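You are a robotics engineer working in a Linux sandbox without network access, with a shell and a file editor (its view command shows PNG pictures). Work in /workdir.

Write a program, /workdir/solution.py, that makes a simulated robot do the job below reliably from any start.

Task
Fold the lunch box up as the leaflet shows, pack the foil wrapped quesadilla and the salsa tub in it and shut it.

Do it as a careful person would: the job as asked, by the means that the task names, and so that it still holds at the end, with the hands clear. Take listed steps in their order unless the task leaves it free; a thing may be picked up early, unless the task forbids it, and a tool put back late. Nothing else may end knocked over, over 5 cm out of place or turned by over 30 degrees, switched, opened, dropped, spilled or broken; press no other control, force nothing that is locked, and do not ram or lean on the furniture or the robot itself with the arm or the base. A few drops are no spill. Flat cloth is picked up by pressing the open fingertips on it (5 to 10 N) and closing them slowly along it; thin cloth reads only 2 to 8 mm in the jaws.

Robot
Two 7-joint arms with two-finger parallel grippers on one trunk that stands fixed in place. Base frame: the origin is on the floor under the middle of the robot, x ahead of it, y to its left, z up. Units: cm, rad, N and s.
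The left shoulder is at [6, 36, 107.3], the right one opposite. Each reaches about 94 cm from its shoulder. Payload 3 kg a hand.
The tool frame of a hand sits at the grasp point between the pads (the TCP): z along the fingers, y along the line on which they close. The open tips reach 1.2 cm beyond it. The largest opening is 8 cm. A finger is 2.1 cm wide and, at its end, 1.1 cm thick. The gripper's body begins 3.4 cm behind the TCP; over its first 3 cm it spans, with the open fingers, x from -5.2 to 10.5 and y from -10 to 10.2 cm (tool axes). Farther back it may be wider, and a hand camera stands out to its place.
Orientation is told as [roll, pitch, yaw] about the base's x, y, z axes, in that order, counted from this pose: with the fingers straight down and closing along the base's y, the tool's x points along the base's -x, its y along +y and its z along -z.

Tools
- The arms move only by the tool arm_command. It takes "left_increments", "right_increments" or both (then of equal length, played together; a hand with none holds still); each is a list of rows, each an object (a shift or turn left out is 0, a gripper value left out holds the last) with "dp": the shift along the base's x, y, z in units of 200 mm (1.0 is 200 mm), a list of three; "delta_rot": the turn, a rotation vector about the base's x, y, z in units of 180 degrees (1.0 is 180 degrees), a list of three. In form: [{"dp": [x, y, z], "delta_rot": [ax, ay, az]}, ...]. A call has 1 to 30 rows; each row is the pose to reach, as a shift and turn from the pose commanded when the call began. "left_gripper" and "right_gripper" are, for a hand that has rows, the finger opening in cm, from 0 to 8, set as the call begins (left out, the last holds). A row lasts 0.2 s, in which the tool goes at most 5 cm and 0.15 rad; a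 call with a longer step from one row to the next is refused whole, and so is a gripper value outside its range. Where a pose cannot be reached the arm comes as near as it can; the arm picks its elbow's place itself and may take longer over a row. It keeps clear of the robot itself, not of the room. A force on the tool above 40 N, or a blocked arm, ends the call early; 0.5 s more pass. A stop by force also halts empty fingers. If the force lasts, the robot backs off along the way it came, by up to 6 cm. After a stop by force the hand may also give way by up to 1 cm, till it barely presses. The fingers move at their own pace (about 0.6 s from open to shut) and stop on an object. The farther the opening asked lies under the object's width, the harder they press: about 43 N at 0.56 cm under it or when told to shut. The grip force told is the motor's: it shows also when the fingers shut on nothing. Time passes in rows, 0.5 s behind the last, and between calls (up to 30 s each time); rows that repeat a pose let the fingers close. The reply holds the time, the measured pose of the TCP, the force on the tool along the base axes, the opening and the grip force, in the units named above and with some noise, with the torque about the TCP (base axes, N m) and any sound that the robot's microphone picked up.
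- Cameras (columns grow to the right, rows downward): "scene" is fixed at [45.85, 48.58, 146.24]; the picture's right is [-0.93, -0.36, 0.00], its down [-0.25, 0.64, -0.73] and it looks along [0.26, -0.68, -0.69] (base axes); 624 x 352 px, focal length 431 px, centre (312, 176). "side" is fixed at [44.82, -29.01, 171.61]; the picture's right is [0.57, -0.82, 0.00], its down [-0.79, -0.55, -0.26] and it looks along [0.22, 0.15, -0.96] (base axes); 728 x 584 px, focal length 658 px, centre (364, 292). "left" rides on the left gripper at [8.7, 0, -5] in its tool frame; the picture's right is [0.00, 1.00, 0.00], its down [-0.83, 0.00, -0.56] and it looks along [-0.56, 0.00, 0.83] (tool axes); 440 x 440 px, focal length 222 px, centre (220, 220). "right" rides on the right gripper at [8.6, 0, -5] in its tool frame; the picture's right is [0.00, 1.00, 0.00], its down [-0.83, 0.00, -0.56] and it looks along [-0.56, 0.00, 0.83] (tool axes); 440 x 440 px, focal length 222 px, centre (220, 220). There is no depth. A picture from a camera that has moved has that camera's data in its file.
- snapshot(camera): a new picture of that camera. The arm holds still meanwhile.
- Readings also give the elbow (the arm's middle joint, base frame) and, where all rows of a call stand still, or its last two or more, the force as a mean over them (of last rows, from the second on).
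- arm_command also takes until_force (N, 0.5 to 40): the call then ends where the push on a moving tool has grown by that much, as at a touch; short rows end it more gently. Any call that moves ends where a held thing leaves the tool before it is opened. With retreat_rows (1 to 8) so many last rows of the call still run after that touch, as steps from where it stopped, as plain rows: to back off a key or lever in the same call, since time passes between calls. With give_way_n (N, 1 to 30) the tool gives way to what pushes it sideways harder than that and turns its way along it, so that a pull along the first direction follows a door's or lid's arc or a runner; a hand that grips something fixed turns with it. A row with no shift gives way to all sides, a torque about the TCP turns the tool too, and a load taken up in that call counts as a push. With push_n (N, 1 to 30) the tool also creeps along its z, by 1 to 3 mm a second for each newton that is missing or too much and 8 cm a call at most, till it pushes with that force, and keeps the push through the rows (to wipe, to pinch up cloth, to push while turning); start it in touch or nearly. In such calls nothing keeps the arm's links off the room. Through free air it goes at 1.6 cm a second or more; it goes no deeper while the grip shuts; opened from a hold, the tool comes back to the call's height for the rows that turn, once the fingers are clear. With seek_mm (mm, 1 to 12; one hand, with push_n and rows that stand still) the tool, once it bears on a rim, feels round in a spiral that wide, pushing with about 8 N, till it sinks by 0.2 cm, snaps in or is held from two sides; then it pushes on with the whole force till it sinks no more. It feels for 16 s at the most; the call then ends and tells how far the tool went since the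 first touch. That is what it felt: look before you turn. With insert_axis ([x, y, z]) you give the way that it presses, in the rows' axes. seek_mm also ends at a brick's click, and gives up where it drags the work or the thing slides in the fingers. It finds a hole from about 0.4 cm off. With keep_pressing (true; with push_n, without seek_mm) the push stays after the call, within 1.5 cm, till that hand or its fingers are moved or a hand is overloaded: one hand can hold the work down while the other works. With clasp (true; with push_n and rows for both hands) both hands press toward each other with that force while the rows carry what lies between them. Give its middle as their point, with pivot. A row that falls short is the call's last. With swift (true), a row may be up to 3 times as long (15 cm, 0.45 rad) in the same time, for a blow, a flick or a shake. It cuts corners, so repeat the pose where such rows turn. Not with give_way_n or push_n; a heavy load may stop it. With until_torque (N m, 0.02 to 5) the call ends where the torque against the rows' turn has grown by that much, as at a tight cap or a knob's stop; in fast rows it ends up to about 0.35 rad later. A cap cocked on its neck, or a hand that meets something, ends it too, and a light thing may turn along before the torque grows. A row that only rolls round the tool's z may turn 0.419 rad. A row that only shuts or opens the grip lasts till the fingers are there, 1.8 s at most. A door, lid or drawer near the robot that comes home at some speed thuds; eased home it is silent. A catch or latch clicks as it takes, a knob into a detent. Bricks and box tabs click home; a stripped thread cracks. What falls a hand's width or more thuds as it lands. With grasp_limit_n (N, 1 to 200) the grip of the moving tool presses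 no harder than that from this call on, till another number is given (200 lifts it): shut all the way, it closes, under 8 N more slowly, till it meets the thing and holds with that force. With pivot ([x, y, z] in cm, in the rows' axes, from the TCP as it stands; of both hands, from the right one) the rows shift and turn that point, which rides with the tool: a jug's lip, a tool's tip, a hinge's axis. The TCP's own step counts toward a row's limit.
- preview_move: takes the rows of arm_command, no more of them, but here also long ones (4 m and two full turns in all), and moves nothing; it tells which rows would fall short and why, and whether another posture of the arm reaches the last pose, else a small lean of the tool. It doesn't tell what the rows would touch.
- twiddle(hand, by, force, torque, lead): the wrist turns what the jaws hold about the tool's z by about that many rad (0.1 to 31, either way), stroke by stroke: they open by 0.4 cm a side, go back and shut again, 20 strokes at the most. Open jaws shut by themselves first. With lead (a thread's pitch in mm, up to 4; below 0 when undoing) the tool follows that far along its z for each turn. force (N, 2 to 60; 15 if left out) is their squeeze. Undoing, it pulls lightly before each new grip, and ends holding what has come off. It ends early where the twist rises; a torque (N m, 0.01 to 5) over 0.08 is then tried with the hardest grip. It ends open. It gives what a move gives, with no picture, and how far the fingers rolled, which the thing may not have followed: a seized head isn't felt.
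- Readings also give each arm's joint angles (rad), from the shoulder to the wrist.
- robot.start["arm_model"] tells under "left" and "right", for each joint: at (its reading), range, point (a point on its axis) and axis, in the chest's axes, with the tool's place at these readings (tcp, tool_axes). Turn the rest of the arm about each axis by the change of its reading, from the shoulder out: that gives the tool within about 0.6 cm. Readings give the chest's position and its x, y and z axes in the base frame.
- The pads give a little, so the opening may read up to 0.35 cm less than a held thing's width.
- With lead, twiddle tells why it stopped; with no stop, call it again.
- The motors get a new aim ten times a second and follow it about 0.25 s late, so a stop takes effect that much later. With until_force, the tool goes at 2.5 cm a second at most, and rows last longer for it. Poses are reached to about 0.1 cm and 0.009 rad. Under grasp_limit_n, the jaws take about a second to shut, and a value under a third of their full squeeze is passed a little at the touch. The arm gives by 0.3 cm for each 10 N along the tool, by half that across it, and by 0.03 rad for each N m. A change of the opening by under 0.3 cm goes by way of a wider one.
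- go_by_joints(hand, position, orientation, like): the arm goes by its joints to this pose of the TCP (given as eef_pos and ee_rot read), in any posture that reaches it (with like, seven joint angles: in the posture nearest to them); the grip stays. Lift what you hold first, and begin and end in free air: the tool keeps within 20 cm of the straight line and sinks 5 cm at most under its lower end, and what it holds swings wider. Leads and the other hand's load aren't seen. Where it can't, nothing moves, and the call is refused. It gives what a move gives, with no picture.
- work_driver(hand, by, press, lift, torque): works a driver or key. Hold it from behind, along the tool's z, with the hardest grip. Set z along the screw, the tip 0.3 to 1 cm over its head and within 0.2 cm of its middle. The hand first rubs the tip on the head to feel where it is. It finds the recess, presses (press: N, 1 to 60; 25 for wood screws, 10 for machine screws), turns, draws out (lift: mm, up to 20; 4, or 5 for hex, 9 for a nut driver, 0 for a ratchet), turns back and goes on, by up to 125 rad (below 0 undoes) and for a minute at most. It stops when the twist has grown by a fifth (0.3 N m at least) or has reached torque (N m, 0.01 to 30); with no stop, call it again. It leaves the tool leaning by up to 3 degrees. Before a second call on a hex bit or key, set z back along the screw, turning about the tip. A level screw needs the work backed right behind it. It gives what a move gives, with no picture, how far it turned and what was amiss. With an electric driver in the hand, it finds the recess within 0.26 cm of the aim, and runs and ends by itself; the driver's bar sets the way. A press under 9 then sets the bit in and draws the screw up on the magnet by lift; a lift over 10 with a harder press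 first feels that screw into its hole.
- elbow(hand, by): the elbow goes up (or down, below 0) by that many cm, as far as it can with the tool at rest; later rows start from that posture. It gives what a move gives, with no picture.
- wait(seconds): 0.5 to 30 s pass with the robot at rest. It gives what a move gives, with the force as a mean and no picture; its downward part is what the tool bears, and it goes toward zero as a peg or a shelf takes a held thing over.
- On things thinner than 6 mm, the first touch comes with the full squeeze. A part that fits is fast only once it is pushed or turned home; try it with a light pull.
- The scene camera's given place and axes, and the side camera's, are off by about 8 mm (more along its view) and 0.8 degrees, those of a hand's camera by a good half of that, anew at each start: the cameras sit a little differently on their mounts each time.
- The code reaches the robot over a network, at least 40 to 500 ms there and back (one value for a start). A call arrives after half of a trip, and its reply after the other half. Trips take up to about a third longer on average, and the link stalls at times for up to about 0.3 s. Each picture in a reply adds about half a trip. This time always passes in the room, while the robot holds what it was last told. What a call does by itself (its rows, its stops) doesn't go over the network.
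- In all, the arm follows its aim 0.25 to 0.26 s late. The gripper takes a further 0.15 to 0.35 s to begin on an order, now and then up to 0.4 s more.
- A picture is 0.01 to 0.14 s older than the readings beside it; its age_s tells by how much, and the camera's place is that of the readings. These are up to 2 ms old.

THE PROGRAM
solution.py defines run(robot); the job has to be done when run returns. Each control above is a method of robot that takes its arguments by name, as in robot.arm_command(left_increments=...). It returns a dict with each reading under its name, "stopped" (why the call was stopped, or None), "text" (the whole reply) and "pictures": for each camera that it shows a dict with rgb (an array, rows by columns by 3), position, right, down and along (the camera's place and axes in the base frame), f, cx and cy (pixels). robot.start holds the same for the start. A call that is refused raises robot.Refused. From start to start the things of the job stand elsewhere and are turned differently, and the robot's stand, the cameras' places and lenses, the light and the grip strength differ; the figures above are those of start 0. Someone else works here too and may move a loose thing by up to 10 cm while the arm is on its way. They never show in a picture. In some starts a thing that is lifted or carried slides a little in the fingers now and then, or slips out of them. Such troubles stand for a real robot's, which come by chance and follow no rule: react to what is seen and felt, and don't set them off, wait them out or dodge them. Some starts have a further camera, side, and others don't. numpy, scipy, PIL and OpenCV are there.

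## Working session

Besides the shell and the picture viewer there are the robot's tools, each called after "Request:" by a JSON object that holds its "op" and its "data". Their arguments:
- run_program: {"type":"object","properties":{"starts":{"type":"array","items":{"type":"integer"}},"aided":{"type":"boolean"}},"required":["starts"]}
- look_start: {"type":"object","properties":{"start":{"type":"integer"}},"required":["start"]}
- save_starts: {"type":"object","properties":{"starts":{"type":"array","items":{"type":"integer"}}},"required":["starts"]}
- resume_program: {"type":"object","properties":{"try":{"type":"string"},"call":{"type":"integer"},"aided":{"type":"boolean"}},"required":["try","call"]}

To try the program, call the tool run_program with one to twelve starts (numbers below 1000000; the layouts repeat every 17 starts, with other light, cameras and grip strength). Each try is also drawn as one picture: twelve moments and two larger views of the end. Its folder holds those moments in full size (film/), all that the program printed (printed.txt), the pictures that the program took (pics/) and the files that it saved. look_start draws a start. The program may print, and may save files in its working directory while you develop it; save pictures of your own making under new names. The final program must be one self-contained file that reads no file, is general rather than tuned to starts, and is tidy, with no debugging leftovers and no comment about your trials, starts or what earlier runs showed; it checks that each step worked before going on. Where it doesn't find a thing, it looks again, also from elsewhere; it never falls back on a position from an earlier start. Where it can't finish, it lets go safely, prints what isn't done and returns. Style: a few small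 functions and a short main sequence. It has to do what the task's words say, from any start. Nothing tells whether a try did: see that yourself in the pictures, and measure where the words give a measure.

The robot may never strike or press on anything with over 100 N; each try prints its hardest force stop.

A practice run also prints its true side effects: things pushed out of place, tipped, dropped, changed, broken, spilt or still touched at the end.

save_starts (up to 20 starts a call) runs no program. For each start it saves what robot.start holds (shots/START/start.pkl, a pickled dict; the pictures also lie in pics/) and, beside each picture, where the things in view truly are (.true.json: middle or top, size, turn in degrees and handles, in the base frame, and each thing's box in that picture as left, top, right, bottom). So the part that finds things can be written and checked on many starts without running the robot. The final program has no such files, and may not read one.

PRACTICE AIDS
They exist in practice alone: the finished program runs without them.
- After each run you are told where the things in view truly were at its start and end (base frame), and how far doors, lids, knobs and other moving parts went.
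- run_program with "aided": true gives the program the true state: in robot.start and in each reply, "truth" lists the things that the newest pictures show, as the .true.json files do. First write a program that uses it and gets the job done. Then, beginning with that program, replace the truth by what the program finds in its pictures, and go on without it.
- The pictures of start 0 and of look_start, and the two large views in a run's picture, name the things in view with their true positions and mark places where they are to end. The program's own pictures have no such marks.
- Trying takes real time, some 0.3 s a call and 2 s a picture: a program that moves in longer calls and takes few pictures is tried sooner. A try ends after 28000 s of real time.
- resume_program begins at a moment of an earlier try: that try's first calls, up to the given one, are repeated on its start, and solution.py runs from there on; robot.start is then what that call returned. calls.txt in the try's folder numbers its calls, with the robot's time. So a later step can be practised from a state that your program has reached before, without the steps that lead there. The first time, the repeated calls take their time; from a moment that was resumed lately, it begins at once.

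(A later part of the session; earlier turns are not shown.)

```bash
cd /workdir; cat dev/lib.py; cat dev/drag.py; cat dev/s2.py; cat dev/e13.py
```

```text
import numpy as np, cv2, pickle
from scipy.spatial.transform import Rotation as Rot
from scipy.optimize import least_squares
np.set_printoptions(precision=2, suppress=True, linewidth=200)
LOG = open('log.txt', 'w')
def say(*a): print(*a, file=LOG, flush=True)
DOWN = np.diag([-1., 1., -1.])
def rot(axis, deg):
    a = np.asarray(axis, float); return Rot.from_rotvec(a/np.linalg.norm(a)*np.radians(deg)).as_matrix()
X, Y, Z = np.eye(3)
class Halt(Exception): pass
class Rig:
    def __init__(s, robot):
        s.robot = robot; s.r = robot.start; s.cmd = {}; s.n = 0; s.truth = {}
        for h in ('left', 'right'): s.cmd[h] = s.meas(h)
        s.note(s.r)
    def note(s, r):
        t = r.get('truth')
        if t:
            if isinstance(t, dict): t = t.get('things', t)
            for x in t: s.truth[x['name']] = x
            s.fresh = {x['name'] for x in t}
    def meas(s, h):
        return np.array(s.r[h+'_eef_pos'], float), Rot.from_euler('xyz', s.r[h+'_ee_rot']).as_matrix() @ DOWN
    def force(s, h): return np.array(s.r[h+'_contact_force'])
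    def rows(s, paths, step=4.5, turn=0.14):
        hands = list(paths); n = max(len(p) for p in paths.values())
        cur = {h: s.cmd[h] for h in hands}; out = {h: [] for h in hands}
        for i in range(n):
            nxt = {h: paths[h][min(i, len(paths[h])-1)] for h in hands}
            rv = {h: Rot.from_matrix(nxt[h][1] @ cur[h][1].T).as_rotvec() for h in hands}
            k = int(np.ceil(max(1, *[max(np.linalg.norm(nxt[h][0]-cur[h][0])/step, np.linalg.norm(rv[h])/turn) for h in hands])))
            for j in range(1, k+1):
                for h in hands:
                    out[h].append((cur[h][0]+(nxt[h][0]-cur[h][0])*j/k, Rot.from_rotvec(rv[h]*j/k).as_matrix() @ cur[h][1]))
            cur = nxt
        return out
    def move(s, left=None, right=None, step=4.5, turn=0.14, grip=None, soft=False, **kw):
        paths = {h: ([p] if isinstance(p, tuple) else p) for h, p in (('left', left), ('right', right)) if p is not None}
        rows = s.rows(paths, step, turn); n = len(next(iter(rows.values())))
        for i in range(0, n, 30):
            a = dict(kw)
            for h in rows:
                p0, R0 = s.cmd[h]
                a[h+'_increments'] = [dict(dp=((p-p0)/20).tolist(), delta_rot=(Rot.from_matrix(R @ R0.T).as_rotvec()/np.pi).tolist()) for p, R in rows[h][i:i+30]]
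                if grip is not None and i == 0:
                    g = grip.get(h) if isinstance(grip, dict) else grip
                    if g is not None: a[h+'_gripper'] = g
            s.r = s.robot.arm_command(**a); s.n += 1; s.note(s.r)
            for h in rows: s.cmd[h] = rows[h][i:i+30][-1]
            extra = [l for l in s.r['text'].split('\n') if ':' not in l[:22] and not l.startswith(('left_', 'right_', 'stops so far')) and 'joints allow' not in l and l]
            if extra and not s.r['stopped']: say('   NOTE', ' '.join(extra)[:400])
            for h in ('left', 'right'):
                off = np.linalg.norm(s.meas(h)[0]-s.cmd[h][0])
                if s.r['stopped'] or (h in rows and ('push_n' in kw or 'give_way_n' in kw or extra)):
                    if h in rows and extra and not s.r['stopped']: say('   short by', s.meas(h)[0]-s.cmd[h][0], 'q', np.array(s.r[h+'_joint angles']))
                    s.cmd[h] = s.meas(h)
            bad = any('out of reach' in l for l in extra) or s.r['stopped']
            if s.r['stopped']: say('   STOP', s.r['stopped'][:160])
            if bad and not soft: s.log('HALT'); raise Halt
            if bad: return False
        return True
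    def log(s, tag='', hands='lr', B=None):
        o = f'[{s.n}] {tag}:'
        f = lambda v, n=2: ' '.join(f'{x:.{n}f}' for x in v)
        for h in ('left', 'right'):
            if h[0] not in hands: continue
            p, R = s.meas(h); F = s.force(h); d = p-s.cmd[h][0]
            e = np.degrees(np.linalg.norm(Rot.from_matrix(R @ s.cmd[h][1].T).as_rotvec()))
            if B: p, F, d = B.local(p), B.R.T @ F, B.R.T @ d
            o += f' {h[0]}[{f(p)}] F[{f(F,1)}] g{s.r[h+"_finger_gap"]:.2f}' + (f' e[{f(d)}] {e:.1f}d' if np.linalg.norm(d) > .15 or e > 1 else '')
        for h in ('left', 'right'):
            q = s.r[h+'_joint angles']
            if abs(q[4]) > 1.6 or q[5] < -.4: o += f' q{h[0]}[{f(q,1)}]'
        say(o + s.astr())
    def astr(s):
        if not s.truth: return ''
        ab = lambda n: ''.join(w[0] for w in n[10:].split()).upper() if n != 'lunch box lid' else 'LID'
        b = s.truth['lunch box']
        return ' | ' + ' '.join(f"{ab(n)}={t['now']:.0f}{'' if n in s.fresh else '?'}" for n, t in sorted(s.truth.items()) if 'now' in t and abs(t['now']) > 0.5) + f" @{b['centre'][0]},{b['centre'][1]},{b['yaw']:.0f}" + (f" tilt{b['tilt']}" if b['tilt'] else '')
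    def snap(s, cam, name=None):
        r = s.robot.snapshot(camera=cam); s.n += 1; s.note(r); p = r['pictures'][cam]
        if name: pickle.dump(p, open(name+'.pkl', 'wb'))
        return p
class Box:
    def __init__(s, c, yaw, z=74.0, k=1):
        s.o = np.array([c[0], c[1], z]); s.R = rot(Z, yaw) @ np.diag([k, 1, 1]); s.yaw = yaw; s.k = k
    def side(s, k): return Box(s.o, s.yaw, s.o[2], k)
    def moved(s, u, v): return Box(s.o+s.R @ [u, v, 0], s.yaw, s.o[2], s.k)
    def pose(s, p, R, tip=(0, 0, 1.2)):
        Rw = s.R @ R
        return s.o + s.R @ np.asarray(p, float) - Rw @ np.asarray(tip, float), Rw @ np.diag([1, s.k, 1])
    def local(s, p): return s.R.T @ (np.asarray(p) - s.o)
def hand(cam, lean=0., roll=0.):
    """box-frame orientation; cam: azimuth (deg) of the camera side; lean>0: wrist leans away from the camera side"""
    return rot(Z, cam+180) @ rot(Y, lean) @ rot(X, roll) @ DOWN
def truebox(g):
    t = g.truth['lunch box']; return Box(t['centre'], t['yaw'])
def hold(g, h, n=4, **kw): return g.move(**{h: [g.cmd[h]]*n}, **kw)
def shift(g, h, d, **kw): return g.move(**{h: (g.cmd[h][0]+np.asarray(d, float), g.cmd[h][1])}, **kw)

def sind(a): return np.sin(np.radians(a))
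def cosd(a): return np.cos(np.radians(a))
class Crease:
    """2-D frame across a crease: s outward along the table, w up."""
    def __init__(s, B, at, out, cam):
        s.B = B; s.at = np.array([at[0], at[1], 0.]); s.e = np.array([out[0], out[1], 0.]); s.R0 = hand(cam)
        s.k = np.sign(s.R0[:, 1] @ s.e)
    def pose(s, x, w, tilt, side=0., depth=1.2):
        """the tool point (side outward, depth along the fingers) at (x, w); tilt>0: wrist leans inward"""
        return s.B.pose(s.at+s.e*x+Z*w, rot(np.cross(s.e, Z), tilt) @ s.R0, (0, s.k*side, depth))
DN = [0, 0, -1]
def info(g, h, C):
    p, R = g.meas(h); e = C.B.R @ C.e
    say('     tilt %.2f' % np.degrees(np.arcsin(R[:, 2] @ e)), 'torque %.2f' % (np.array(g.r[h+'_wrist_torque']) @ np.cross(e, Z)), 'gf', g.r[h+'_grasp_force'], 't', g.r['time_s'])
def lowest(R, gap=0.):
    """how far the fingertips reach below the TCP"""
    return -1.2*R[2, 2]+0.9*abs(R[2, 0])+(gap/2+1.1)*abs(R[2, 1])
def stand(B, u, v, w, R, gap=0.):
    """pose with the middle of the tips over (u, v) and their lowest point at w"""
    p, Rw = B.pose((u, v, 0), R); p[2] = B.o[2]+w+lowest(Rw, gap); return p, Rw
def sync(g, h): g.cmd[h] = g.meas(h)
def exact(g, h, pose, tol=0.07, **kw):
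    g.move(**{h: pose}, **kw); pose = pose[-1] if isinstance(pose, list) else pose
    if np.linalg.norm(g.meas(h)[0]-pose[0]) > tol: sync(g, h); g.move(**{h: pose})
def nudge(g, h, d, n=3):
    p, R = g.cmd[h]; return g.move(**{h: [(p+d, R)]*n})
def press(g, h, P=20, above=0.5):
    """from just above the card: down, then as deep as gives P, with no push sideways"""
    shift(g, h, -Z*(above+P/50), step=0.2)
    for i in range(3):
        e = g.force(h)-Z*P
        if np.abs(e).max() < 2.2: break
        nudge(g, h, np.clip(e/[50, 50, 32], -.4, .4))
def pad_on(g, h, C, r, tilt=-4):
    """the outer pad down on the table and against the edge"""
    w = 0.03-1.1*sind(tilt)
    exact(g, h, [C.pose(r+0.7, 3, tilt, 4), C.pose(r+0.7, w+0.2, tilt, 4)], grip=8)
    exact(g, h, [C.pose(r+0.6, w, tilt, 4), C.pose(r-0.4, w, tilt, 4)], step=0.3)
def pad_bear(g, h, C, N=5):
    e = C.B.R @ C.e
    for i in range(4):
        F = g.force(h) @ e if i else 0
        if F > N-1.5: return True
        nudge(g, h, -e*(N-F)/25, 4)
    return False
def arc(g, h, C, r, angles, bow=0.35, roll=lambda a: 0):
    """carry the pad's edge on a circle about the crease, from where it bears"""
    p, R = g.cmd[h]; e = C.B.R @ C.e; T = np.array([0, C.k*4, 1.2]); q = p+R @ T; path = []
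    for a in angles:
        rr = r-bow*min(1, a/12); R1 = rot(np.cross(e, Z), roll(a)) @ R
        path.append((q+e*(rr*cosd(a)-r)+Z*rr*sind(a)-R1 @ (T-[0, 0, np.clip((a-20)/30, 0, 1)]), R1))
    return path
def preview(g, **paths):
    a = {}
    for h, rows in paths.items():
        p0, R0 = g.cmd[h]
        a[h+'_increments'] = [dict(dp=((p-p0)/20).tolist(), delta_rot=(Rot.from_matrix(R @ R0.T).as_rotvec()/np.pi).tolist()) for p, R in rows]
    return g.robot.preview_move(**a)['text']
def feasible(g, L, Rr):
    """each hand comes in from its own side"""
    t = preview(g, left=[(L[0]+[0, 20, 8], L[1]), (L[0]+[0, 20, 8], L[1]), L], right=[(Rr[0]+[0, -10, 8], Rr[1]), Rr, Rr])
    return t

def chain(g, h, q):
    """tool place, tool axes, Jacobian and elbow for these joint angles"""
    m = g.robot.start['arm_model'][h]; R = np.eye(3); t = np.array(g.robot.start['chest position'], float); A = []; P = []
    for a, p, d in zip(np.array(m['axis']), np.array(m['point']), q-m['at']):
        A.append(R @ a); P.append(R @ p+t); r = rot(a, np.degrees(d)); t = t+R @ (p-r @ p); R = R @ r
    tcp = R @ m['tcp']+t; A = np.array(A)
    return tcp, R @ np.array(m['tool_axes']).T, np.c_[np.cross(A, tcp-P), 20*A].T, P[3]
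def posture(g, h, pose, inward=0.):
    """joint angles for a pose with the elbow up, or that many cm toward the other arm"""
    p, R = pose; k = 1 if h == 'left' else -1; lo, hi = np.array(g.robot.start['arm_model'][h]['range']).T
    az = np.arctan2(p[1]-36*k, p[0]-6); q7 = (k*(np.arctan2(R[1, 0], R[0, 0])-az)+np.pi+3.93) % (2*np.pi)-3.93
    q0 = np.array([-k*az, .3, 0, 2.2, 0, .6, q7]); side = k*np.array([np.sin(az), -np.cos(az), 0])
    def cost(q):
        tcp, axes, _, elbow = chain(g, h, q)
        return np.r_[tcp-p, 20*Rot.from_matrix(axes @ R.T).as_rotvec(), .2*((elbow-[6, 36*k, 0]) @ side-inward), .05*(q-q0)]
    return least_squares(cost, np.clip(q0, lo+.1, hi-.1), bounds=(lo+.05, hi-.05), xtol=1e-4, ftol=1e-4).x
def joints_to(g, h, pose, inward=0.):
    like = posture(g, h, pose, inward)
    g.r = g.robot.go_by_joints(hand=h, position=pose[0].tolist(), orientation=Rot.from_matrix(pose[1] @ DOWN).as_euler('xyz').tolist(), like=like.tolist())
    g.n += 1; g.note(g.r); sync(g, h)
    if g.r['stopped'] or np.abs(like-g.r[h+'_joint angles']).max() > .2: say('   J', h, np.array(g.r[h+'_joint angles']), 'like', like, g.r['stopped'])
def margin(g, h, pose, d):
    """how far this pose can be shifted along d before the robot objects"""
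    rows = [(pose[0]+np.asarray(d, float)*k, pose[1]) for k in range(0, 12)]
    t = preview(g, **{h: rows}); i = t.find('row'); say('   margin', t[i:i+130].replace('\n', ' ') if 'short' in t else 'all ok')
def fly(g, h, pose, inward=0., up=12, grip=None):
    """up, by joints to above the pose, and down to it"""
    top = pose[0][2]+up; p, R = g.cmd[h]
    if p[2] < top-.5: g.move(**{h: (np.r_[p[:2], top], R)})
    joints_to(g, h, (np.r_[pose[0][:2], top], pose[1]), inward)
    if up or grip is not None: g.move(**{h: pose}, grip=grip)
def wrap(a): return (a+180) % 360-180
PAIRS = [((-10.3, 7.5), (10.3, 7.5))]
def drag(g, B, T, P=7, gain=1.25):
    a = np.clip(wrap(T.yaw-B.yaw)*gain, -70, 70)
    az = lambda p: B.yaw+np.degrees(np.arctan2(p[0][1]-p[1][1], p[0][0]-p[1][0]))
    pair = min([p[::k] for p in PAIRS for k in (1, -1)], key=lambda p: abs(wrap(az(p)-90+a/2)))
    c = np.array([0, 4., 0]); c0 = B.o+B.R @ c; d = (T.o+T.R @ c-c0)*gain
    def at(f, w):
        Bf = Box(c0+d*f-rot(Z, B.yaw+a*f) @ c, B.yaw+a*f)
        return {h: Bf.pose((*p, w), hand(az(pair)-B.yaw+k)) for h, p, k in zip(('left', 'right'), pair, (0, 180))}
    g.move(**at(0, 6), grip=0); g.move(**at(0, 0.7), step=2)
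    g.move(**{h: [g.cmd[h]]*5 for h in g.cmd}, push_n=P)
    w = {h: g.cmd[h][0][2]-at(0, 0)[h][0][2] for h in g.cmd}
    g.move(**{h: [at(f, w[h])[h] for f in np.linspace(0, 1, 8)[1:]] for h in g.cmd}, step=1.0, soft=True); g.log(f'dragged {a:.0f} {d}')
    while g.meas('left')[0][2] < 78: g.move(**{h: [(g.cmd[h][0]+Z*d, g.cmd[h][1]) for d in (.2, .5, 1.5, 6)] for h in g.cmd}, soft=True)
def place(g, T):
    for i in range(6):
        B = truebox(g)
        if abs(wrap(T.yaw-B.yaw)) < 4 and np.linalg.norm(T.o-B.o) < 1.5: break
        drag(g, B, T)
def pad_path(C, L, gap, steps):
    """steps: (flap angle, outward roll, overlap, bite)"""
    out = []
    for a, ro, o, bite in steps:
        r = L-bite
        if a < 90-ro: x, w = r*cosd(a)+.15*sind(a)-o*sind(ro), .15+r*sind(a)-.15*cosd(a)-o*cosd(ro)
        else: x, w = (r-o)*cosd(a)+.15*sind(a), .15+(r-o)*sind(a)-.15*cosd(a)
        out.append(C.pose(x, w, -ro, gap/2))
    return out
def wall_grip(B, u, fold, tilt=0., depth=2.2, cam=180, lean=None):
    lean = LEAN if lean is None else lean
    """closed fingers on the front wall; the floor may be tipped up about the back crease"""
    c = np.array([u, 5.27-10.54*cosd(tilt), .15+10.54*sind(tilt)]); a = fold+tilt
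    return B.pose(c+(4.93-depth)*np.array([0, -cosd(a), sind(a)]), rot(X, 90-a) @ hand(cam, lean))
def reseat(g, h, pose):
    g.move(**{h: [pose]*2}, grip=1.0); exact(g, h, pose); g.move(**{h: [pose]*2}, grip=0)
U0, LEAN, IN = -6.1, -8, 3
def front_up(g, ro=20, G=6, L=4.93):
    B = truebox(g); C = Crease(B, (U0, -5.27), (0, -1), 180); C.R0 = hand(180, LEAN); H = hand(0, -6)
    fly(g, 'left', C.pose(L+1.5, 4, -ro, G/2), IN, 6, G); fly(g, 'right', stand(B, 6, 5.8, 4, H), -7, 4, 8)
    exact(g, 'right', stand(B, 6, 5.8, 0.8, H))
    exact(g, 'left', pad_path(C, L, G, [(0, ro, 1.2, -1.5), (0, ro, 1.2, -.6), (0, ro, 1.2, .4)]), step=0.5)
    press(g, 'right', 26); g.log('held', B=B)
    B = B.moved(0, .5); C = Crease(B, (U0, -5.27), (0, -1), 180); C.R0 = hand(180, LEAN)
    g.move(left=pad_path(C, L, G, [(a, ro, np.interp(a, (25, 60), (1.2, 2.2)), np.interp(a, (0, 12, 40), (0, .2, .1))) for a in (3, 7, 12, 18, 25, 32, 39, 46, 53, 60, 67)]), step=1.0); g.log('up', B=B)
    for gap in (4, 2, 0):
        g.move(left=pad_path(C, L, max(gap, .3), [(69, ro, 2.2, 0)]), grip=gap)
    g.log('gripped', B=B); return B
def tip_floor(g, B):
    H = hand(270, 30)
    shift(g, 'right', Z*1.6, step=.5); g.move(right=[stand(B, 11.4, 12, 3, hand(0)), stand(B, 11.4, 12, 3, H), stand(B, 11.4, 7.8, 1.5, H)])
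    exact(g, 'right', stand(B, 11.4, 7.8, .8, H)); press(g, 'right', 14)
    g.move(left=[wall_grip(B, U0, 69-t, t) for t in range(0, 69, 4)], step=1.5); g.log('tipped', B=B)
    g.move(left=[wall_grip(B, U0, 69-t, t) for t in range(60, 19, -5)], step=1.5)
    shift(g, 'right', Z*1.6, step=.5); g.move(right=[stand(B, 11.4, 10, 8, H), stand(B, 11.4, 20, 14, H)], left=[g.cmd['left'], wall_grip(B, U0, 69)])
    g.move(left=[wall_grip(B, U0, a) for a in (80, 90)]); reseat(g, 'left', wall_grip(B, U0, 90)); g.log('seated', B=B)
    g.move(left=[wall_grip(B, U0, a) for a in (95, 100, 105, 110, 114, 118)], step=1.5); g.log('swung', B=B)
    g.move(left=[wall_grip(B, U0, a) for a in range(112, 71, -8)])
def carry(g, h, d):
    p, R = g.cmd[h]; g.move(**{h: [(p+Z*.3, R), (p+d+Z*.3, R), (p+d, R)]}, step=2.5)
def let_go(g, h, up=6, gap=2.5):
    g.move(**{h: [g.cmd[h]]*2}, grip=gap); shift(g, h, -g.cmd[h][1][:, 2]*up)
def pin(g, h, B, P=20):
    H = hand(180, -8)
    fly(g, h, stand(B, -17, 0, 4, H), 0, 7, 6); exact(g, h, stand(B, -17, 0, .8, H)); press(g, h, P)
def tip_arc(B, v0, k, u, steps, H):
    """closed fingertips over the crease at v0 whose flap lies toward k; steps: (angle, radius)"""
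    return [B.pose((u, v0+k*(r*cosd(a)+.15*sind(a)), .15+r*sind(a)-.15*cosd(a)), H, (-k*np.sign(H[1, 0]), 0, 1.2)) for a, r in steps]
def lid_over(g, B, u=3.5):
    H = hand(270, 20)
    def edge(a, o, back=0):
        return B.pose(np.array([u, 5.27+back+19.7*cosd(a), .15+19.7*sind(a)])+o*H[:, 2], H, (-np.sign(H[1, 0]), 0, 1.2))
    a0 = int(g.truth['lunch box back wall']['now'])
    o0 = min(4, 19.7*sind(a0)-1.5); ov = lambda a: np.interp(a, (a0, 70), (o0, 2))
    fly(g, 'right', edge(a0, -3, 1.5), 0, 5, 0); g.move(right=edge(a0, o0, 1.5))
    g.move(right=[edge(a, ov(a)) for a in range(a0, 56, 5)], step=2.5); g.log('lid 55', B=B)
    g.move(right=[edge(a, ov(a)) for a in range(60, 71, 5)], step=2.5); g.log('lid 70', B=B)
    rad = lambda a: np.interp(a, (75, 110, 140), (17.7, 16, 12))
    g.move(right=tip_arc(B, 5.27, 1, u, [(a, rad(a)) for a in range(75, 141, 5)], H), step=2.5); g.log('lid 140', B=B)
    g.move(right=tip_arc(B, 5.27, 1, u, [(147, 12)], H), step=.5); g.log('lid 147', B=B)
    g.move(right=tip_arc(B, 5.27, 1, u, [(a, rad(a)) for a in range(140, 64, -5)]+[(65, 23)], H), step=3); g.log('lid free', B=B)
def run(robot):
    g = Rig(robot)
    try:
        place(g, Box((32.2, -9), -90)); g.log('placed')
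        B = front_up(g); tip_floor(g, B); let_go(g, 'left'); g.log('free')
        B = truebox(g); pin(g, 'left', B); g.log('pinned', B=B)
        lid_over(g, B)
    except Halt: say([l for l in g.r['text'].split('\n') if 'lean' in l])
```

```bash
cd /workdir; ls dev pics start0/pics runs/049_start14 runs/049_start14/film; cat dev/mock.py; cat dev/t5.py; cat dev/model.py
```

```text
dev:
common.py
drag.py
e1.py
e10.py
e11.py
e12.py
e13.py
e2.py
e3.py
e4.py
e5.py
e6.py
e7.py
e8.py
e9.py
handview.py
kin.py
lib.py
mock.py
model.py
outline.py
q.py
s1.py
s2.py
t1.py
t2.py
t3.py
t4.py
t5.py

pics:

runs/049_start14:
calls.txt
film
film.png
log.txt
pics
printed.txt
solution.py

runs/049_start14/film:
00_0s.png
01_7s.png
02_13s.png
03_27s.png
04_34s.png
05_39s.png
06_45s.png
07_51s.png
08_57s.png
09_68s.png
10_75s.png
11_76s.png

start0/pics:
000_left.json
000_left.png
000_right.json
000_right.png
000_scene.json
000_scene.png
000_side.json
000_side.png
"""kinematic stand-in for the robot: postures, joint limits, elbow, arm-arm distance"""
import pickle, numpy as np
from scipy.spatial.transform import Rotation as Rot
DOWN = np.diag([-1., 1., -1.])
def rv(a, t):
    K = np.array([[0, -a[2], a[1]], [a[2], 0, -a[0]], [-a[1], a[0], 0]]); return np.eye(3)+np.sin(t)*K+(1-np.cos(t))*K @ K
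class Mock:
    class Refused(Exception): pass
    def __init__(s, st=14):
        S = pickle.load(open(f'/workdir/shots/{st}/start.pkl', 'rb')); s.S = S; s.M = S['arm_model']; s.CH = np.array(S['chest position'])
        s.q = {h: np.array(S[h+'_joint angles']) for h in ('left', 'right')}; s.gap = dict(left=8, right=8)
        s.A = {h: (np.array(m['axis'])/np.linalg.norm(m['axis'], axis=1)[:, None], np.array(m['point'])) for h, m in s.M.items() if h in s.q}
        s.cmd = {h: s.fk(h, s.q[h])[:2] for h in s.q}; s.t = 0; s.truth = []; s.reset(); s.start = {**S, **s.reply()}; s.hook = None
    def reset(s): s.worst = dict(arms=(99,), elbow=99, lim=(9,), err=0, speed=0)
    def fk(s, h, q):
        m = s.M[h]; R = np.eye(3); t = np.zeros(3); a = []; p = []
        for ax, pt, d in zip(*s.A[h], q-m['at']):
            a.append(R @ ax); p.append(R @ pt+t); r = rv(ax, d); t = t+R @ (pt-r @ pt); R = R @ r
        P = R @ m['tcp']+t; a = np.array(a); p = np.array(p)
        return P+s.CH, Rot.from_matrix(R @ np.array(m['tool_axes']).T).as_matrix(), np.c_[np.cross(a, P-p), a*20].T, a, p+s.CH
    def solve(s, h, q, P, R, like=None, n=5):
        rg = np.array(s.M[h]['range']); q = q.copy()
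        for i in range(n):
            p, r, J = s.fk(h, q)[:3]; e = np.r_[P-p, 20*Rot.from_matrix(R @ r.T).as_rotvec()]
            if like is None and np.abs(e).max() < .02: break
            for k in range(2):
                Ji = J.T @ np.linalg.inv(J @ J.T+np.eye(6)*.05); d = Ji @ e
                if like is not None and i < n-10: d += (np.eye(7)-Ji @ J) @ (like-q)*.3
                d *= min(1, .25/max(1e-9, np.abs(d).max())); bad = (q+d < rg[:, 0]) | (q+d > rg[:, 1])
                if not bad.any(): break
                J = J*~bad
            q = np.clip(q+d, rg[:, 0], rg[:, 1])
        return q, np.linalg.norm(e)
    def balls(s, h, q):
        P, R, _, a, p = s.fk(h, q); E, W = p[3], p[4]; f = a[4]*np.sign(a[4] @ (W-E)); a6 = a[5]; z = R[:, 2]; out = []
        def cap(n, u, v, r): out.extend((n, c, r) for c in np.linspace(u, v, int(np.linalg.norm(u-v)/2.5)+2))
        cap('elbow', E-6*a[3], E+6*a[3], 6); cap('fore', W-34*f, W-21*f, 6); cap('fork', W-20*f+6*a6, W+8*a6, 4.8); cap('l6', W-2*a6, W+5*a6, 5.2)
        cap('l7', P-25*z, P-13*z, 5); cap('hand', P-7*z-8*R[:, 1], P-7*z+8*R[:, 1], 4); cap('cam', P-7*z+9*R[:, 0], P-8*z, 1.8)
        return [o[0] for o in out], np.array([o[1] for o in out]), np.array([o[2] for o in out])
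    def apart(s, q=None):
        q = q or s.q; (n, c, r), (m, d, t) = [s.balls(h, q[h]) for h in ('left', 'right')]
        D = np.linalg.norm(c[:, None]-d, axis=2)-r[:, None]-t
        H = np.isin(n, ('hand', 'cam'))[:, None] & np.isin(m, ('hand', 'cam')); D = D+H*3
        i, j = np.unravel_index(D.argmin(), D.shape); return round(D[i, j], 1), n[i], m[j]
    def check(s):
        w = s.worst; w['arms'] = min(w['arms'], s.apart()); n, c, r = s.balls('right', s.q['right']); w['elbow'] = min(w['elbow'], round((c[:, 1]-r).min(), 1))
        for h, q in s.q.items():
            rg = np.array(s.M[h]['range']); d = np.minimum(q-rg[:, 0], rg[:, 1]-q); w['lim'] = min(w['lim'], (round(d.min(), 2), h[0], int(d.argmin())+1))
        if s.hook: s.hook(s)
    def reply(s):
        r = dict(stopped=None, text='', time_s=s.t, truth=s.truth, pictures={})
        for h, q in s.q.items():
            p, R = s.cmd[h]
            r.update({h+'_eef_pos': p, h+'_ee_rot': Rot.from_matrix(R @ DOWN).as_euler('xyz'), h+'_contact_force': np.zeros(3), h+'_finger_gap': s.gap[h], h+'_joint angles': q, h+'_grasp_force': 0, h+'_elbow': s.fk(h, q)[4][3], h+'_wrist_torque': np.zeros(3)})
        return r
    def arm_command(s, **a):
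        hs = [h for h in s.q if h+'_increments' in a]; c0 = dict(s.cmd)
        for h in hs: s.gap[h] = a.get(h+'_gripper', s.gap[h])
        for i in range(len(a[hs[0]+'_increments'])):
            for h in hs:
                row = a[h+'_increments'][i]; s.cmd[h] = (c0[h][0]+20*np.array(row.get('dp', [0]*3)), Rot.from_rotvec(np.pi*np.array(row.get('delta_rot', [0]*3))).as_matrix() @ c0[h][1])
                q, e = s.solve(h, s.q[h], *s.cmd[h], n=8); s.worst['speed'] = max(s.worst['speed'], round(np.abs(q-s.q[h]).max(), 2)); s.q[h] = q; s.worst['err'] = max(s.worst['err'], round(e, 1))
            s.t += .2; s.check()
        s.t += .6; return s.reply()
    def go_by_joints(s, hand, position, orientation, like):
        s.cmd[hand] = (np.array(position), Rot.from_euler('xyz', orientation).as_matrix() @ DOWN); q0 = s.q[hand]
        q, e = s.solve(hand, np.array(like), *s.cmd[hand], like=np.array(like), n=80); s.worst['err'] = max(s.worst['err'], round(e, 1)); keep = s.cmd[hand]
        for f in np.linspace(0, 1, 9)[1:]: s.q[hand] = q0+(q-q0)*f; s.cmd[hand] = s.fk(hand, s.q[hand])[:2]; s.check()
        s.cmd[hand] = keep; s.t += 2; return s.reply()
    def preview_move(s, **a): return s.reply()
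    def put(s, c, yaw, **ang):
        s.truth = [dict(name='lunch box', centre=list(c), yaw=yaw, tilt=0)]+[dict(name='lunch box '+k.replace('_', ' '), now=v) for k, v in ang.items()]
def load(*files):
    ns = {}; exec('\n'.join(open('/workdir/dev/'+f).read() for f in files).replace("open('log.txt', 'w')", "open('/tmp/log.txt', 'w')"), ns); return ns
import sys; sys.path.insert(0,'/workdir/dev')
from mock import *
ns=load('lib.py','drag.py',*sys.argv[1:]); globals().update(ns)
def put(*a,**k): m.put(*a,**k); g.note(m.reply())
def log(s,tag='',*a,**k):
    w=m.worst; bad=w['arms'][0]<4.3 or w['elbow']<-49 or w['lim'][0]<.15 or w['err']>.3 or w['speed']>.45
    if bad: print('   ',tag,*w['arms'],'| y',w['elbow'],'| lim',*w['lim'],'| err',w['err'],'| v',w['speed'])
    m.reset()
Rig.log=log
def fresh():
    global m,g
    m=Mock(14); g=Rig(m); return m,g
if __name__=='__main__':
  for edge in (25,33,41):
    print(edge); fresh(); c=(edge+7,-10); put(c,-90,back_wall=19)
    B=front_up(g); tip_floor(g,B); let_go(g,'left'); pin(g,'left',B); g.log('pin'); lid_over(g,B)
import numpy as np, cv2, itertools
from scipy.spatial import ConvexHull
from scipy.spatial.transform import Rotation as Rot
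np.set_printoptions(precision=2, suppress=True, linewidth=200)
DOWN = np.diag([-1., 1., -1.]); X, Y, Z = np.eye(3)
def rot(axis, deg):
    a = np.asarray(axis, float); return Rot.from_rotvec(a/np.linalg.norm(a)*np.radians(deg)).as_matrix()
def hand(cam, lean=0., roll=0.): return rot(Z, cam+180) @ rot(Y, lean) @ rot(X, roll) @ DOWN
class Hull:
    def __init__(s, name, P, raw=None):
        s.name = name
        if raw: s.V, s.E, s.S, s.edges = raw; return
        P = np.asarray(P, float); h = ConvexHull(P); s.V = P
        s.E = np.unique(h.equations.round(5), axis=0)
        ed = {}
        for t, eq in zip(h.simplices, h.equations):
            for a, b in itertools.combinations(sorted(t), 2): ed.setdefault((a, b), []).append(eq[:3])
        s.edges = [k for k, n in ed.items() if n[0] @ n[1] < 0.9999]
        s.S = np.vstack([np.linspace(P[a], P[b], int(np.linalg.norm(P[a]-P[b])/0.25)+2) for a, b in s.edges])
    def at(s, p, R):
        n = s.E[:, :3] @ R.T
        return Hull(s.name, None, (s.V @ R.T+p, np.c_[n, s.E[:, 3]-n @ p], s.S @ R.T+p, s.edges))
    def sd(s, P): return (P @ s.E[:, :3].T+s.E[:, 3]).max(1)
def dist(a, b):
    if (np.maximum(a.V.min(0)-b.V.max(0), b.V.min(0)-a.V.max(0))).max() > 4: return 4.
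    return min(a.sd(b.S).min(), b.sd(a.S).min())
def cub(x, y, z): return list(itertools.product(x, y, z))
def cyl(r, z0, z1, n=12): return [(r*np.cos(a), r*np.sin(a), z) for a in np.arange(n)*2*np.pi/n for z in (z0, z1)]
FING = [Hull('f+' if k > 0 else 'f-', cub((-1., 1.), (0, k*1.1), (1.2,))+cub((-1.05, 1.05), (0, k*2.5), (-2.2, -3.4))) for k in (1, -1)]
cam = np.array(cub((-1.3, 1.3), (-1.4, 1.4), (-2.8, 0))) @ rot(Y, -34).T+[8.7, 0, -5]
BODY = [Hull('body', cub((-2, 2), (-9.6, 9.6), (-3.4,))+cub((-2.2, 2.2), (-10.2, 10.2), (-4.5, -10.9))+cub((-3.1, 3.1), (-2, 2), (-9.5, -11))),
        Hull('bbox', cub((-5.2, -2.8), (-1.8, 1.8), (-4.3, -8.2))), Hull('cam', cam),
        Hull('stalk', cub((3,), (-.5, .5), (-9, -10))+cub((9,), (-.5, .5), (-6.7, -7.7))), Hull('l7', cyl(4.5, -11, -27))]
def hand_hulls(p, R, gap=0):
    return [FING[0].at(p+R[:, 1]*gap/2, R), FING[1].at(p-R[:, 1]*gap/2, R)]+[h.at(p, R) for h in BODY]
def at_tip(q, R, T=(0, 0, 1.2), gap=0): return hand_hulls(np.asarray(q, float)-R @ np.asarray(T, float), R, gap)
def slab(name, poly): return Hull(name, [(u, v, w) for u, v in poly for w in (0, .3)])
def rect(u0, u1, v0, v1): return [(u0, v0), (u1, v0), (u1, v1), (u0, v1)]
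HZ = 0.15
PAN = {'floor': (None, None, None, rect(-8.2, 8.2, -5.15, 5.15)),
       'FW': ('floor', (0, -5.27), -X, rect(-7.9, 7.9, -10.2, -5.4)), 'BW': ('floor', (0, 5.27), X, rect(-7.9, 7.9, 5.4, 10.2)),
       'LID': ('BW', (0, 10.31), X, rect(-7.1, 7.1, 10.45, 20.35)),
       'TF': ('LID', (0, 20.48), X, [(-6.7, 20.6), (6.7, 20.6), (6.7, 23), (6, 24.3), (4.6, 24.95), (-4.6, 24.95), (-6, 24.3), (-6.7, 23)])}
for S, k in (('L', -1), ('R', 1)):
    m = lambda P: [(k*u, v) for u, v in P]; ax = -k*Y
    ear = [(8.15, 5.55), (12.5, 5.55), (12.87, 5.95), (12.87, 8.55), (10.4, 10.05), (8.15, 10.2)]
    PAN[S+'OW'] = ('floor', (k*8.33, 0), ax, m(rect(8.45, 13.3, -5.4, 5.4)))
    PAN[S+'WT'] = (S+'OW', (k*13.42, 0), ax, m(rect(13.45, 14.1, -5.05, 5.05)))
    PAN[S+'IW'] = (S+'WT', (k*14.12, 0), ax, m([(14.25, -5.05), (19.06, -4.7), (19.06, 4.7), (14.25, 5.05)]))
    PAN[S+'FE'] = ('FW', (k*8., 0), ax, m([(u, -v) for u, v in ear])); PAN[S+'BE'] = ('BW', (k*8., 0), ax, m(ear))
    PAN[S+'LW'] = ('LID', (k*7.2, 0), ax, m([(7.35, 10.6), (8.6, 11), (10, 12.7), (11.35, 15), (11.35, 18.5), (7.35, 19.8)]))
SL = {n: slab(n, p[3]) for n, p in PAN.items()}
def frames(ang):
    F = {}
    for n, (par, piv, ax, _) in PAN.items():
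        if par is None: F[n] = (np.zeros(3), np.eye(3)); continue
        c = np.array([*piv, HZ]); R = rot(ax, ang.get(n, 0)); p0, R0 = F[par]
        F[n] = (p0+R0 @ (c-R @ c), R0 @ R)
    return F
def card(**ang): return [SL[n].at(*f) for n, f in frames(ang).items()]
def on(n, u, v, w=0., **ang):
    p, R = frames(ang)[n]; return p+R @ np.array([u, v, w])
def clear(A, B, lim=0.6, skip=()):
    return {f'{a.name}/{b.name}': round(float(d), 2) for a in A for b in B if a.name != b.name+'x' and (a.name, b.name) not in skip and (d := dist(a, b)) < lim}
def low(A, lim=0.6): return {h.name: round(float(h.V[:, 2].min()), 2) for h in A if h.V[:, 2].min() < lim}
def draw(groups, name='/tmp/m.png', views=((0, 0), (90, 0), (0, 90)), s=11, c=(0, 2, 8), size=480):
    ims = []
    for az, el in views:
        Rv = (rot(Z, az) @ rot(X, -el)).T; im = np.full((size, size, 3), 255, np.uint8)
        pr = lambda P: np.stack([size/2+s*((P-c) @ Rv.T)[..., 0], size/2-s*((P-c) @ Rv.T)[..., 2]], -1).round().astype(int)
        for G, col in zip(groups, [(0, 0, 0), (0, 0, 220), (220, 0, 0), (0, 150, 0)]):
            for h in G:
                q = pr(h.V)
                for a, b in h.edges: cv2.line(im, tuple(map(int, q[a])), tuple(map(int, q[b])), col, 1, cv2.LINE_AA)
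        ims.append(im)
    if name: cv2.imwrite(name, np.hstack(ims))
    return np.hstack(ims)
```

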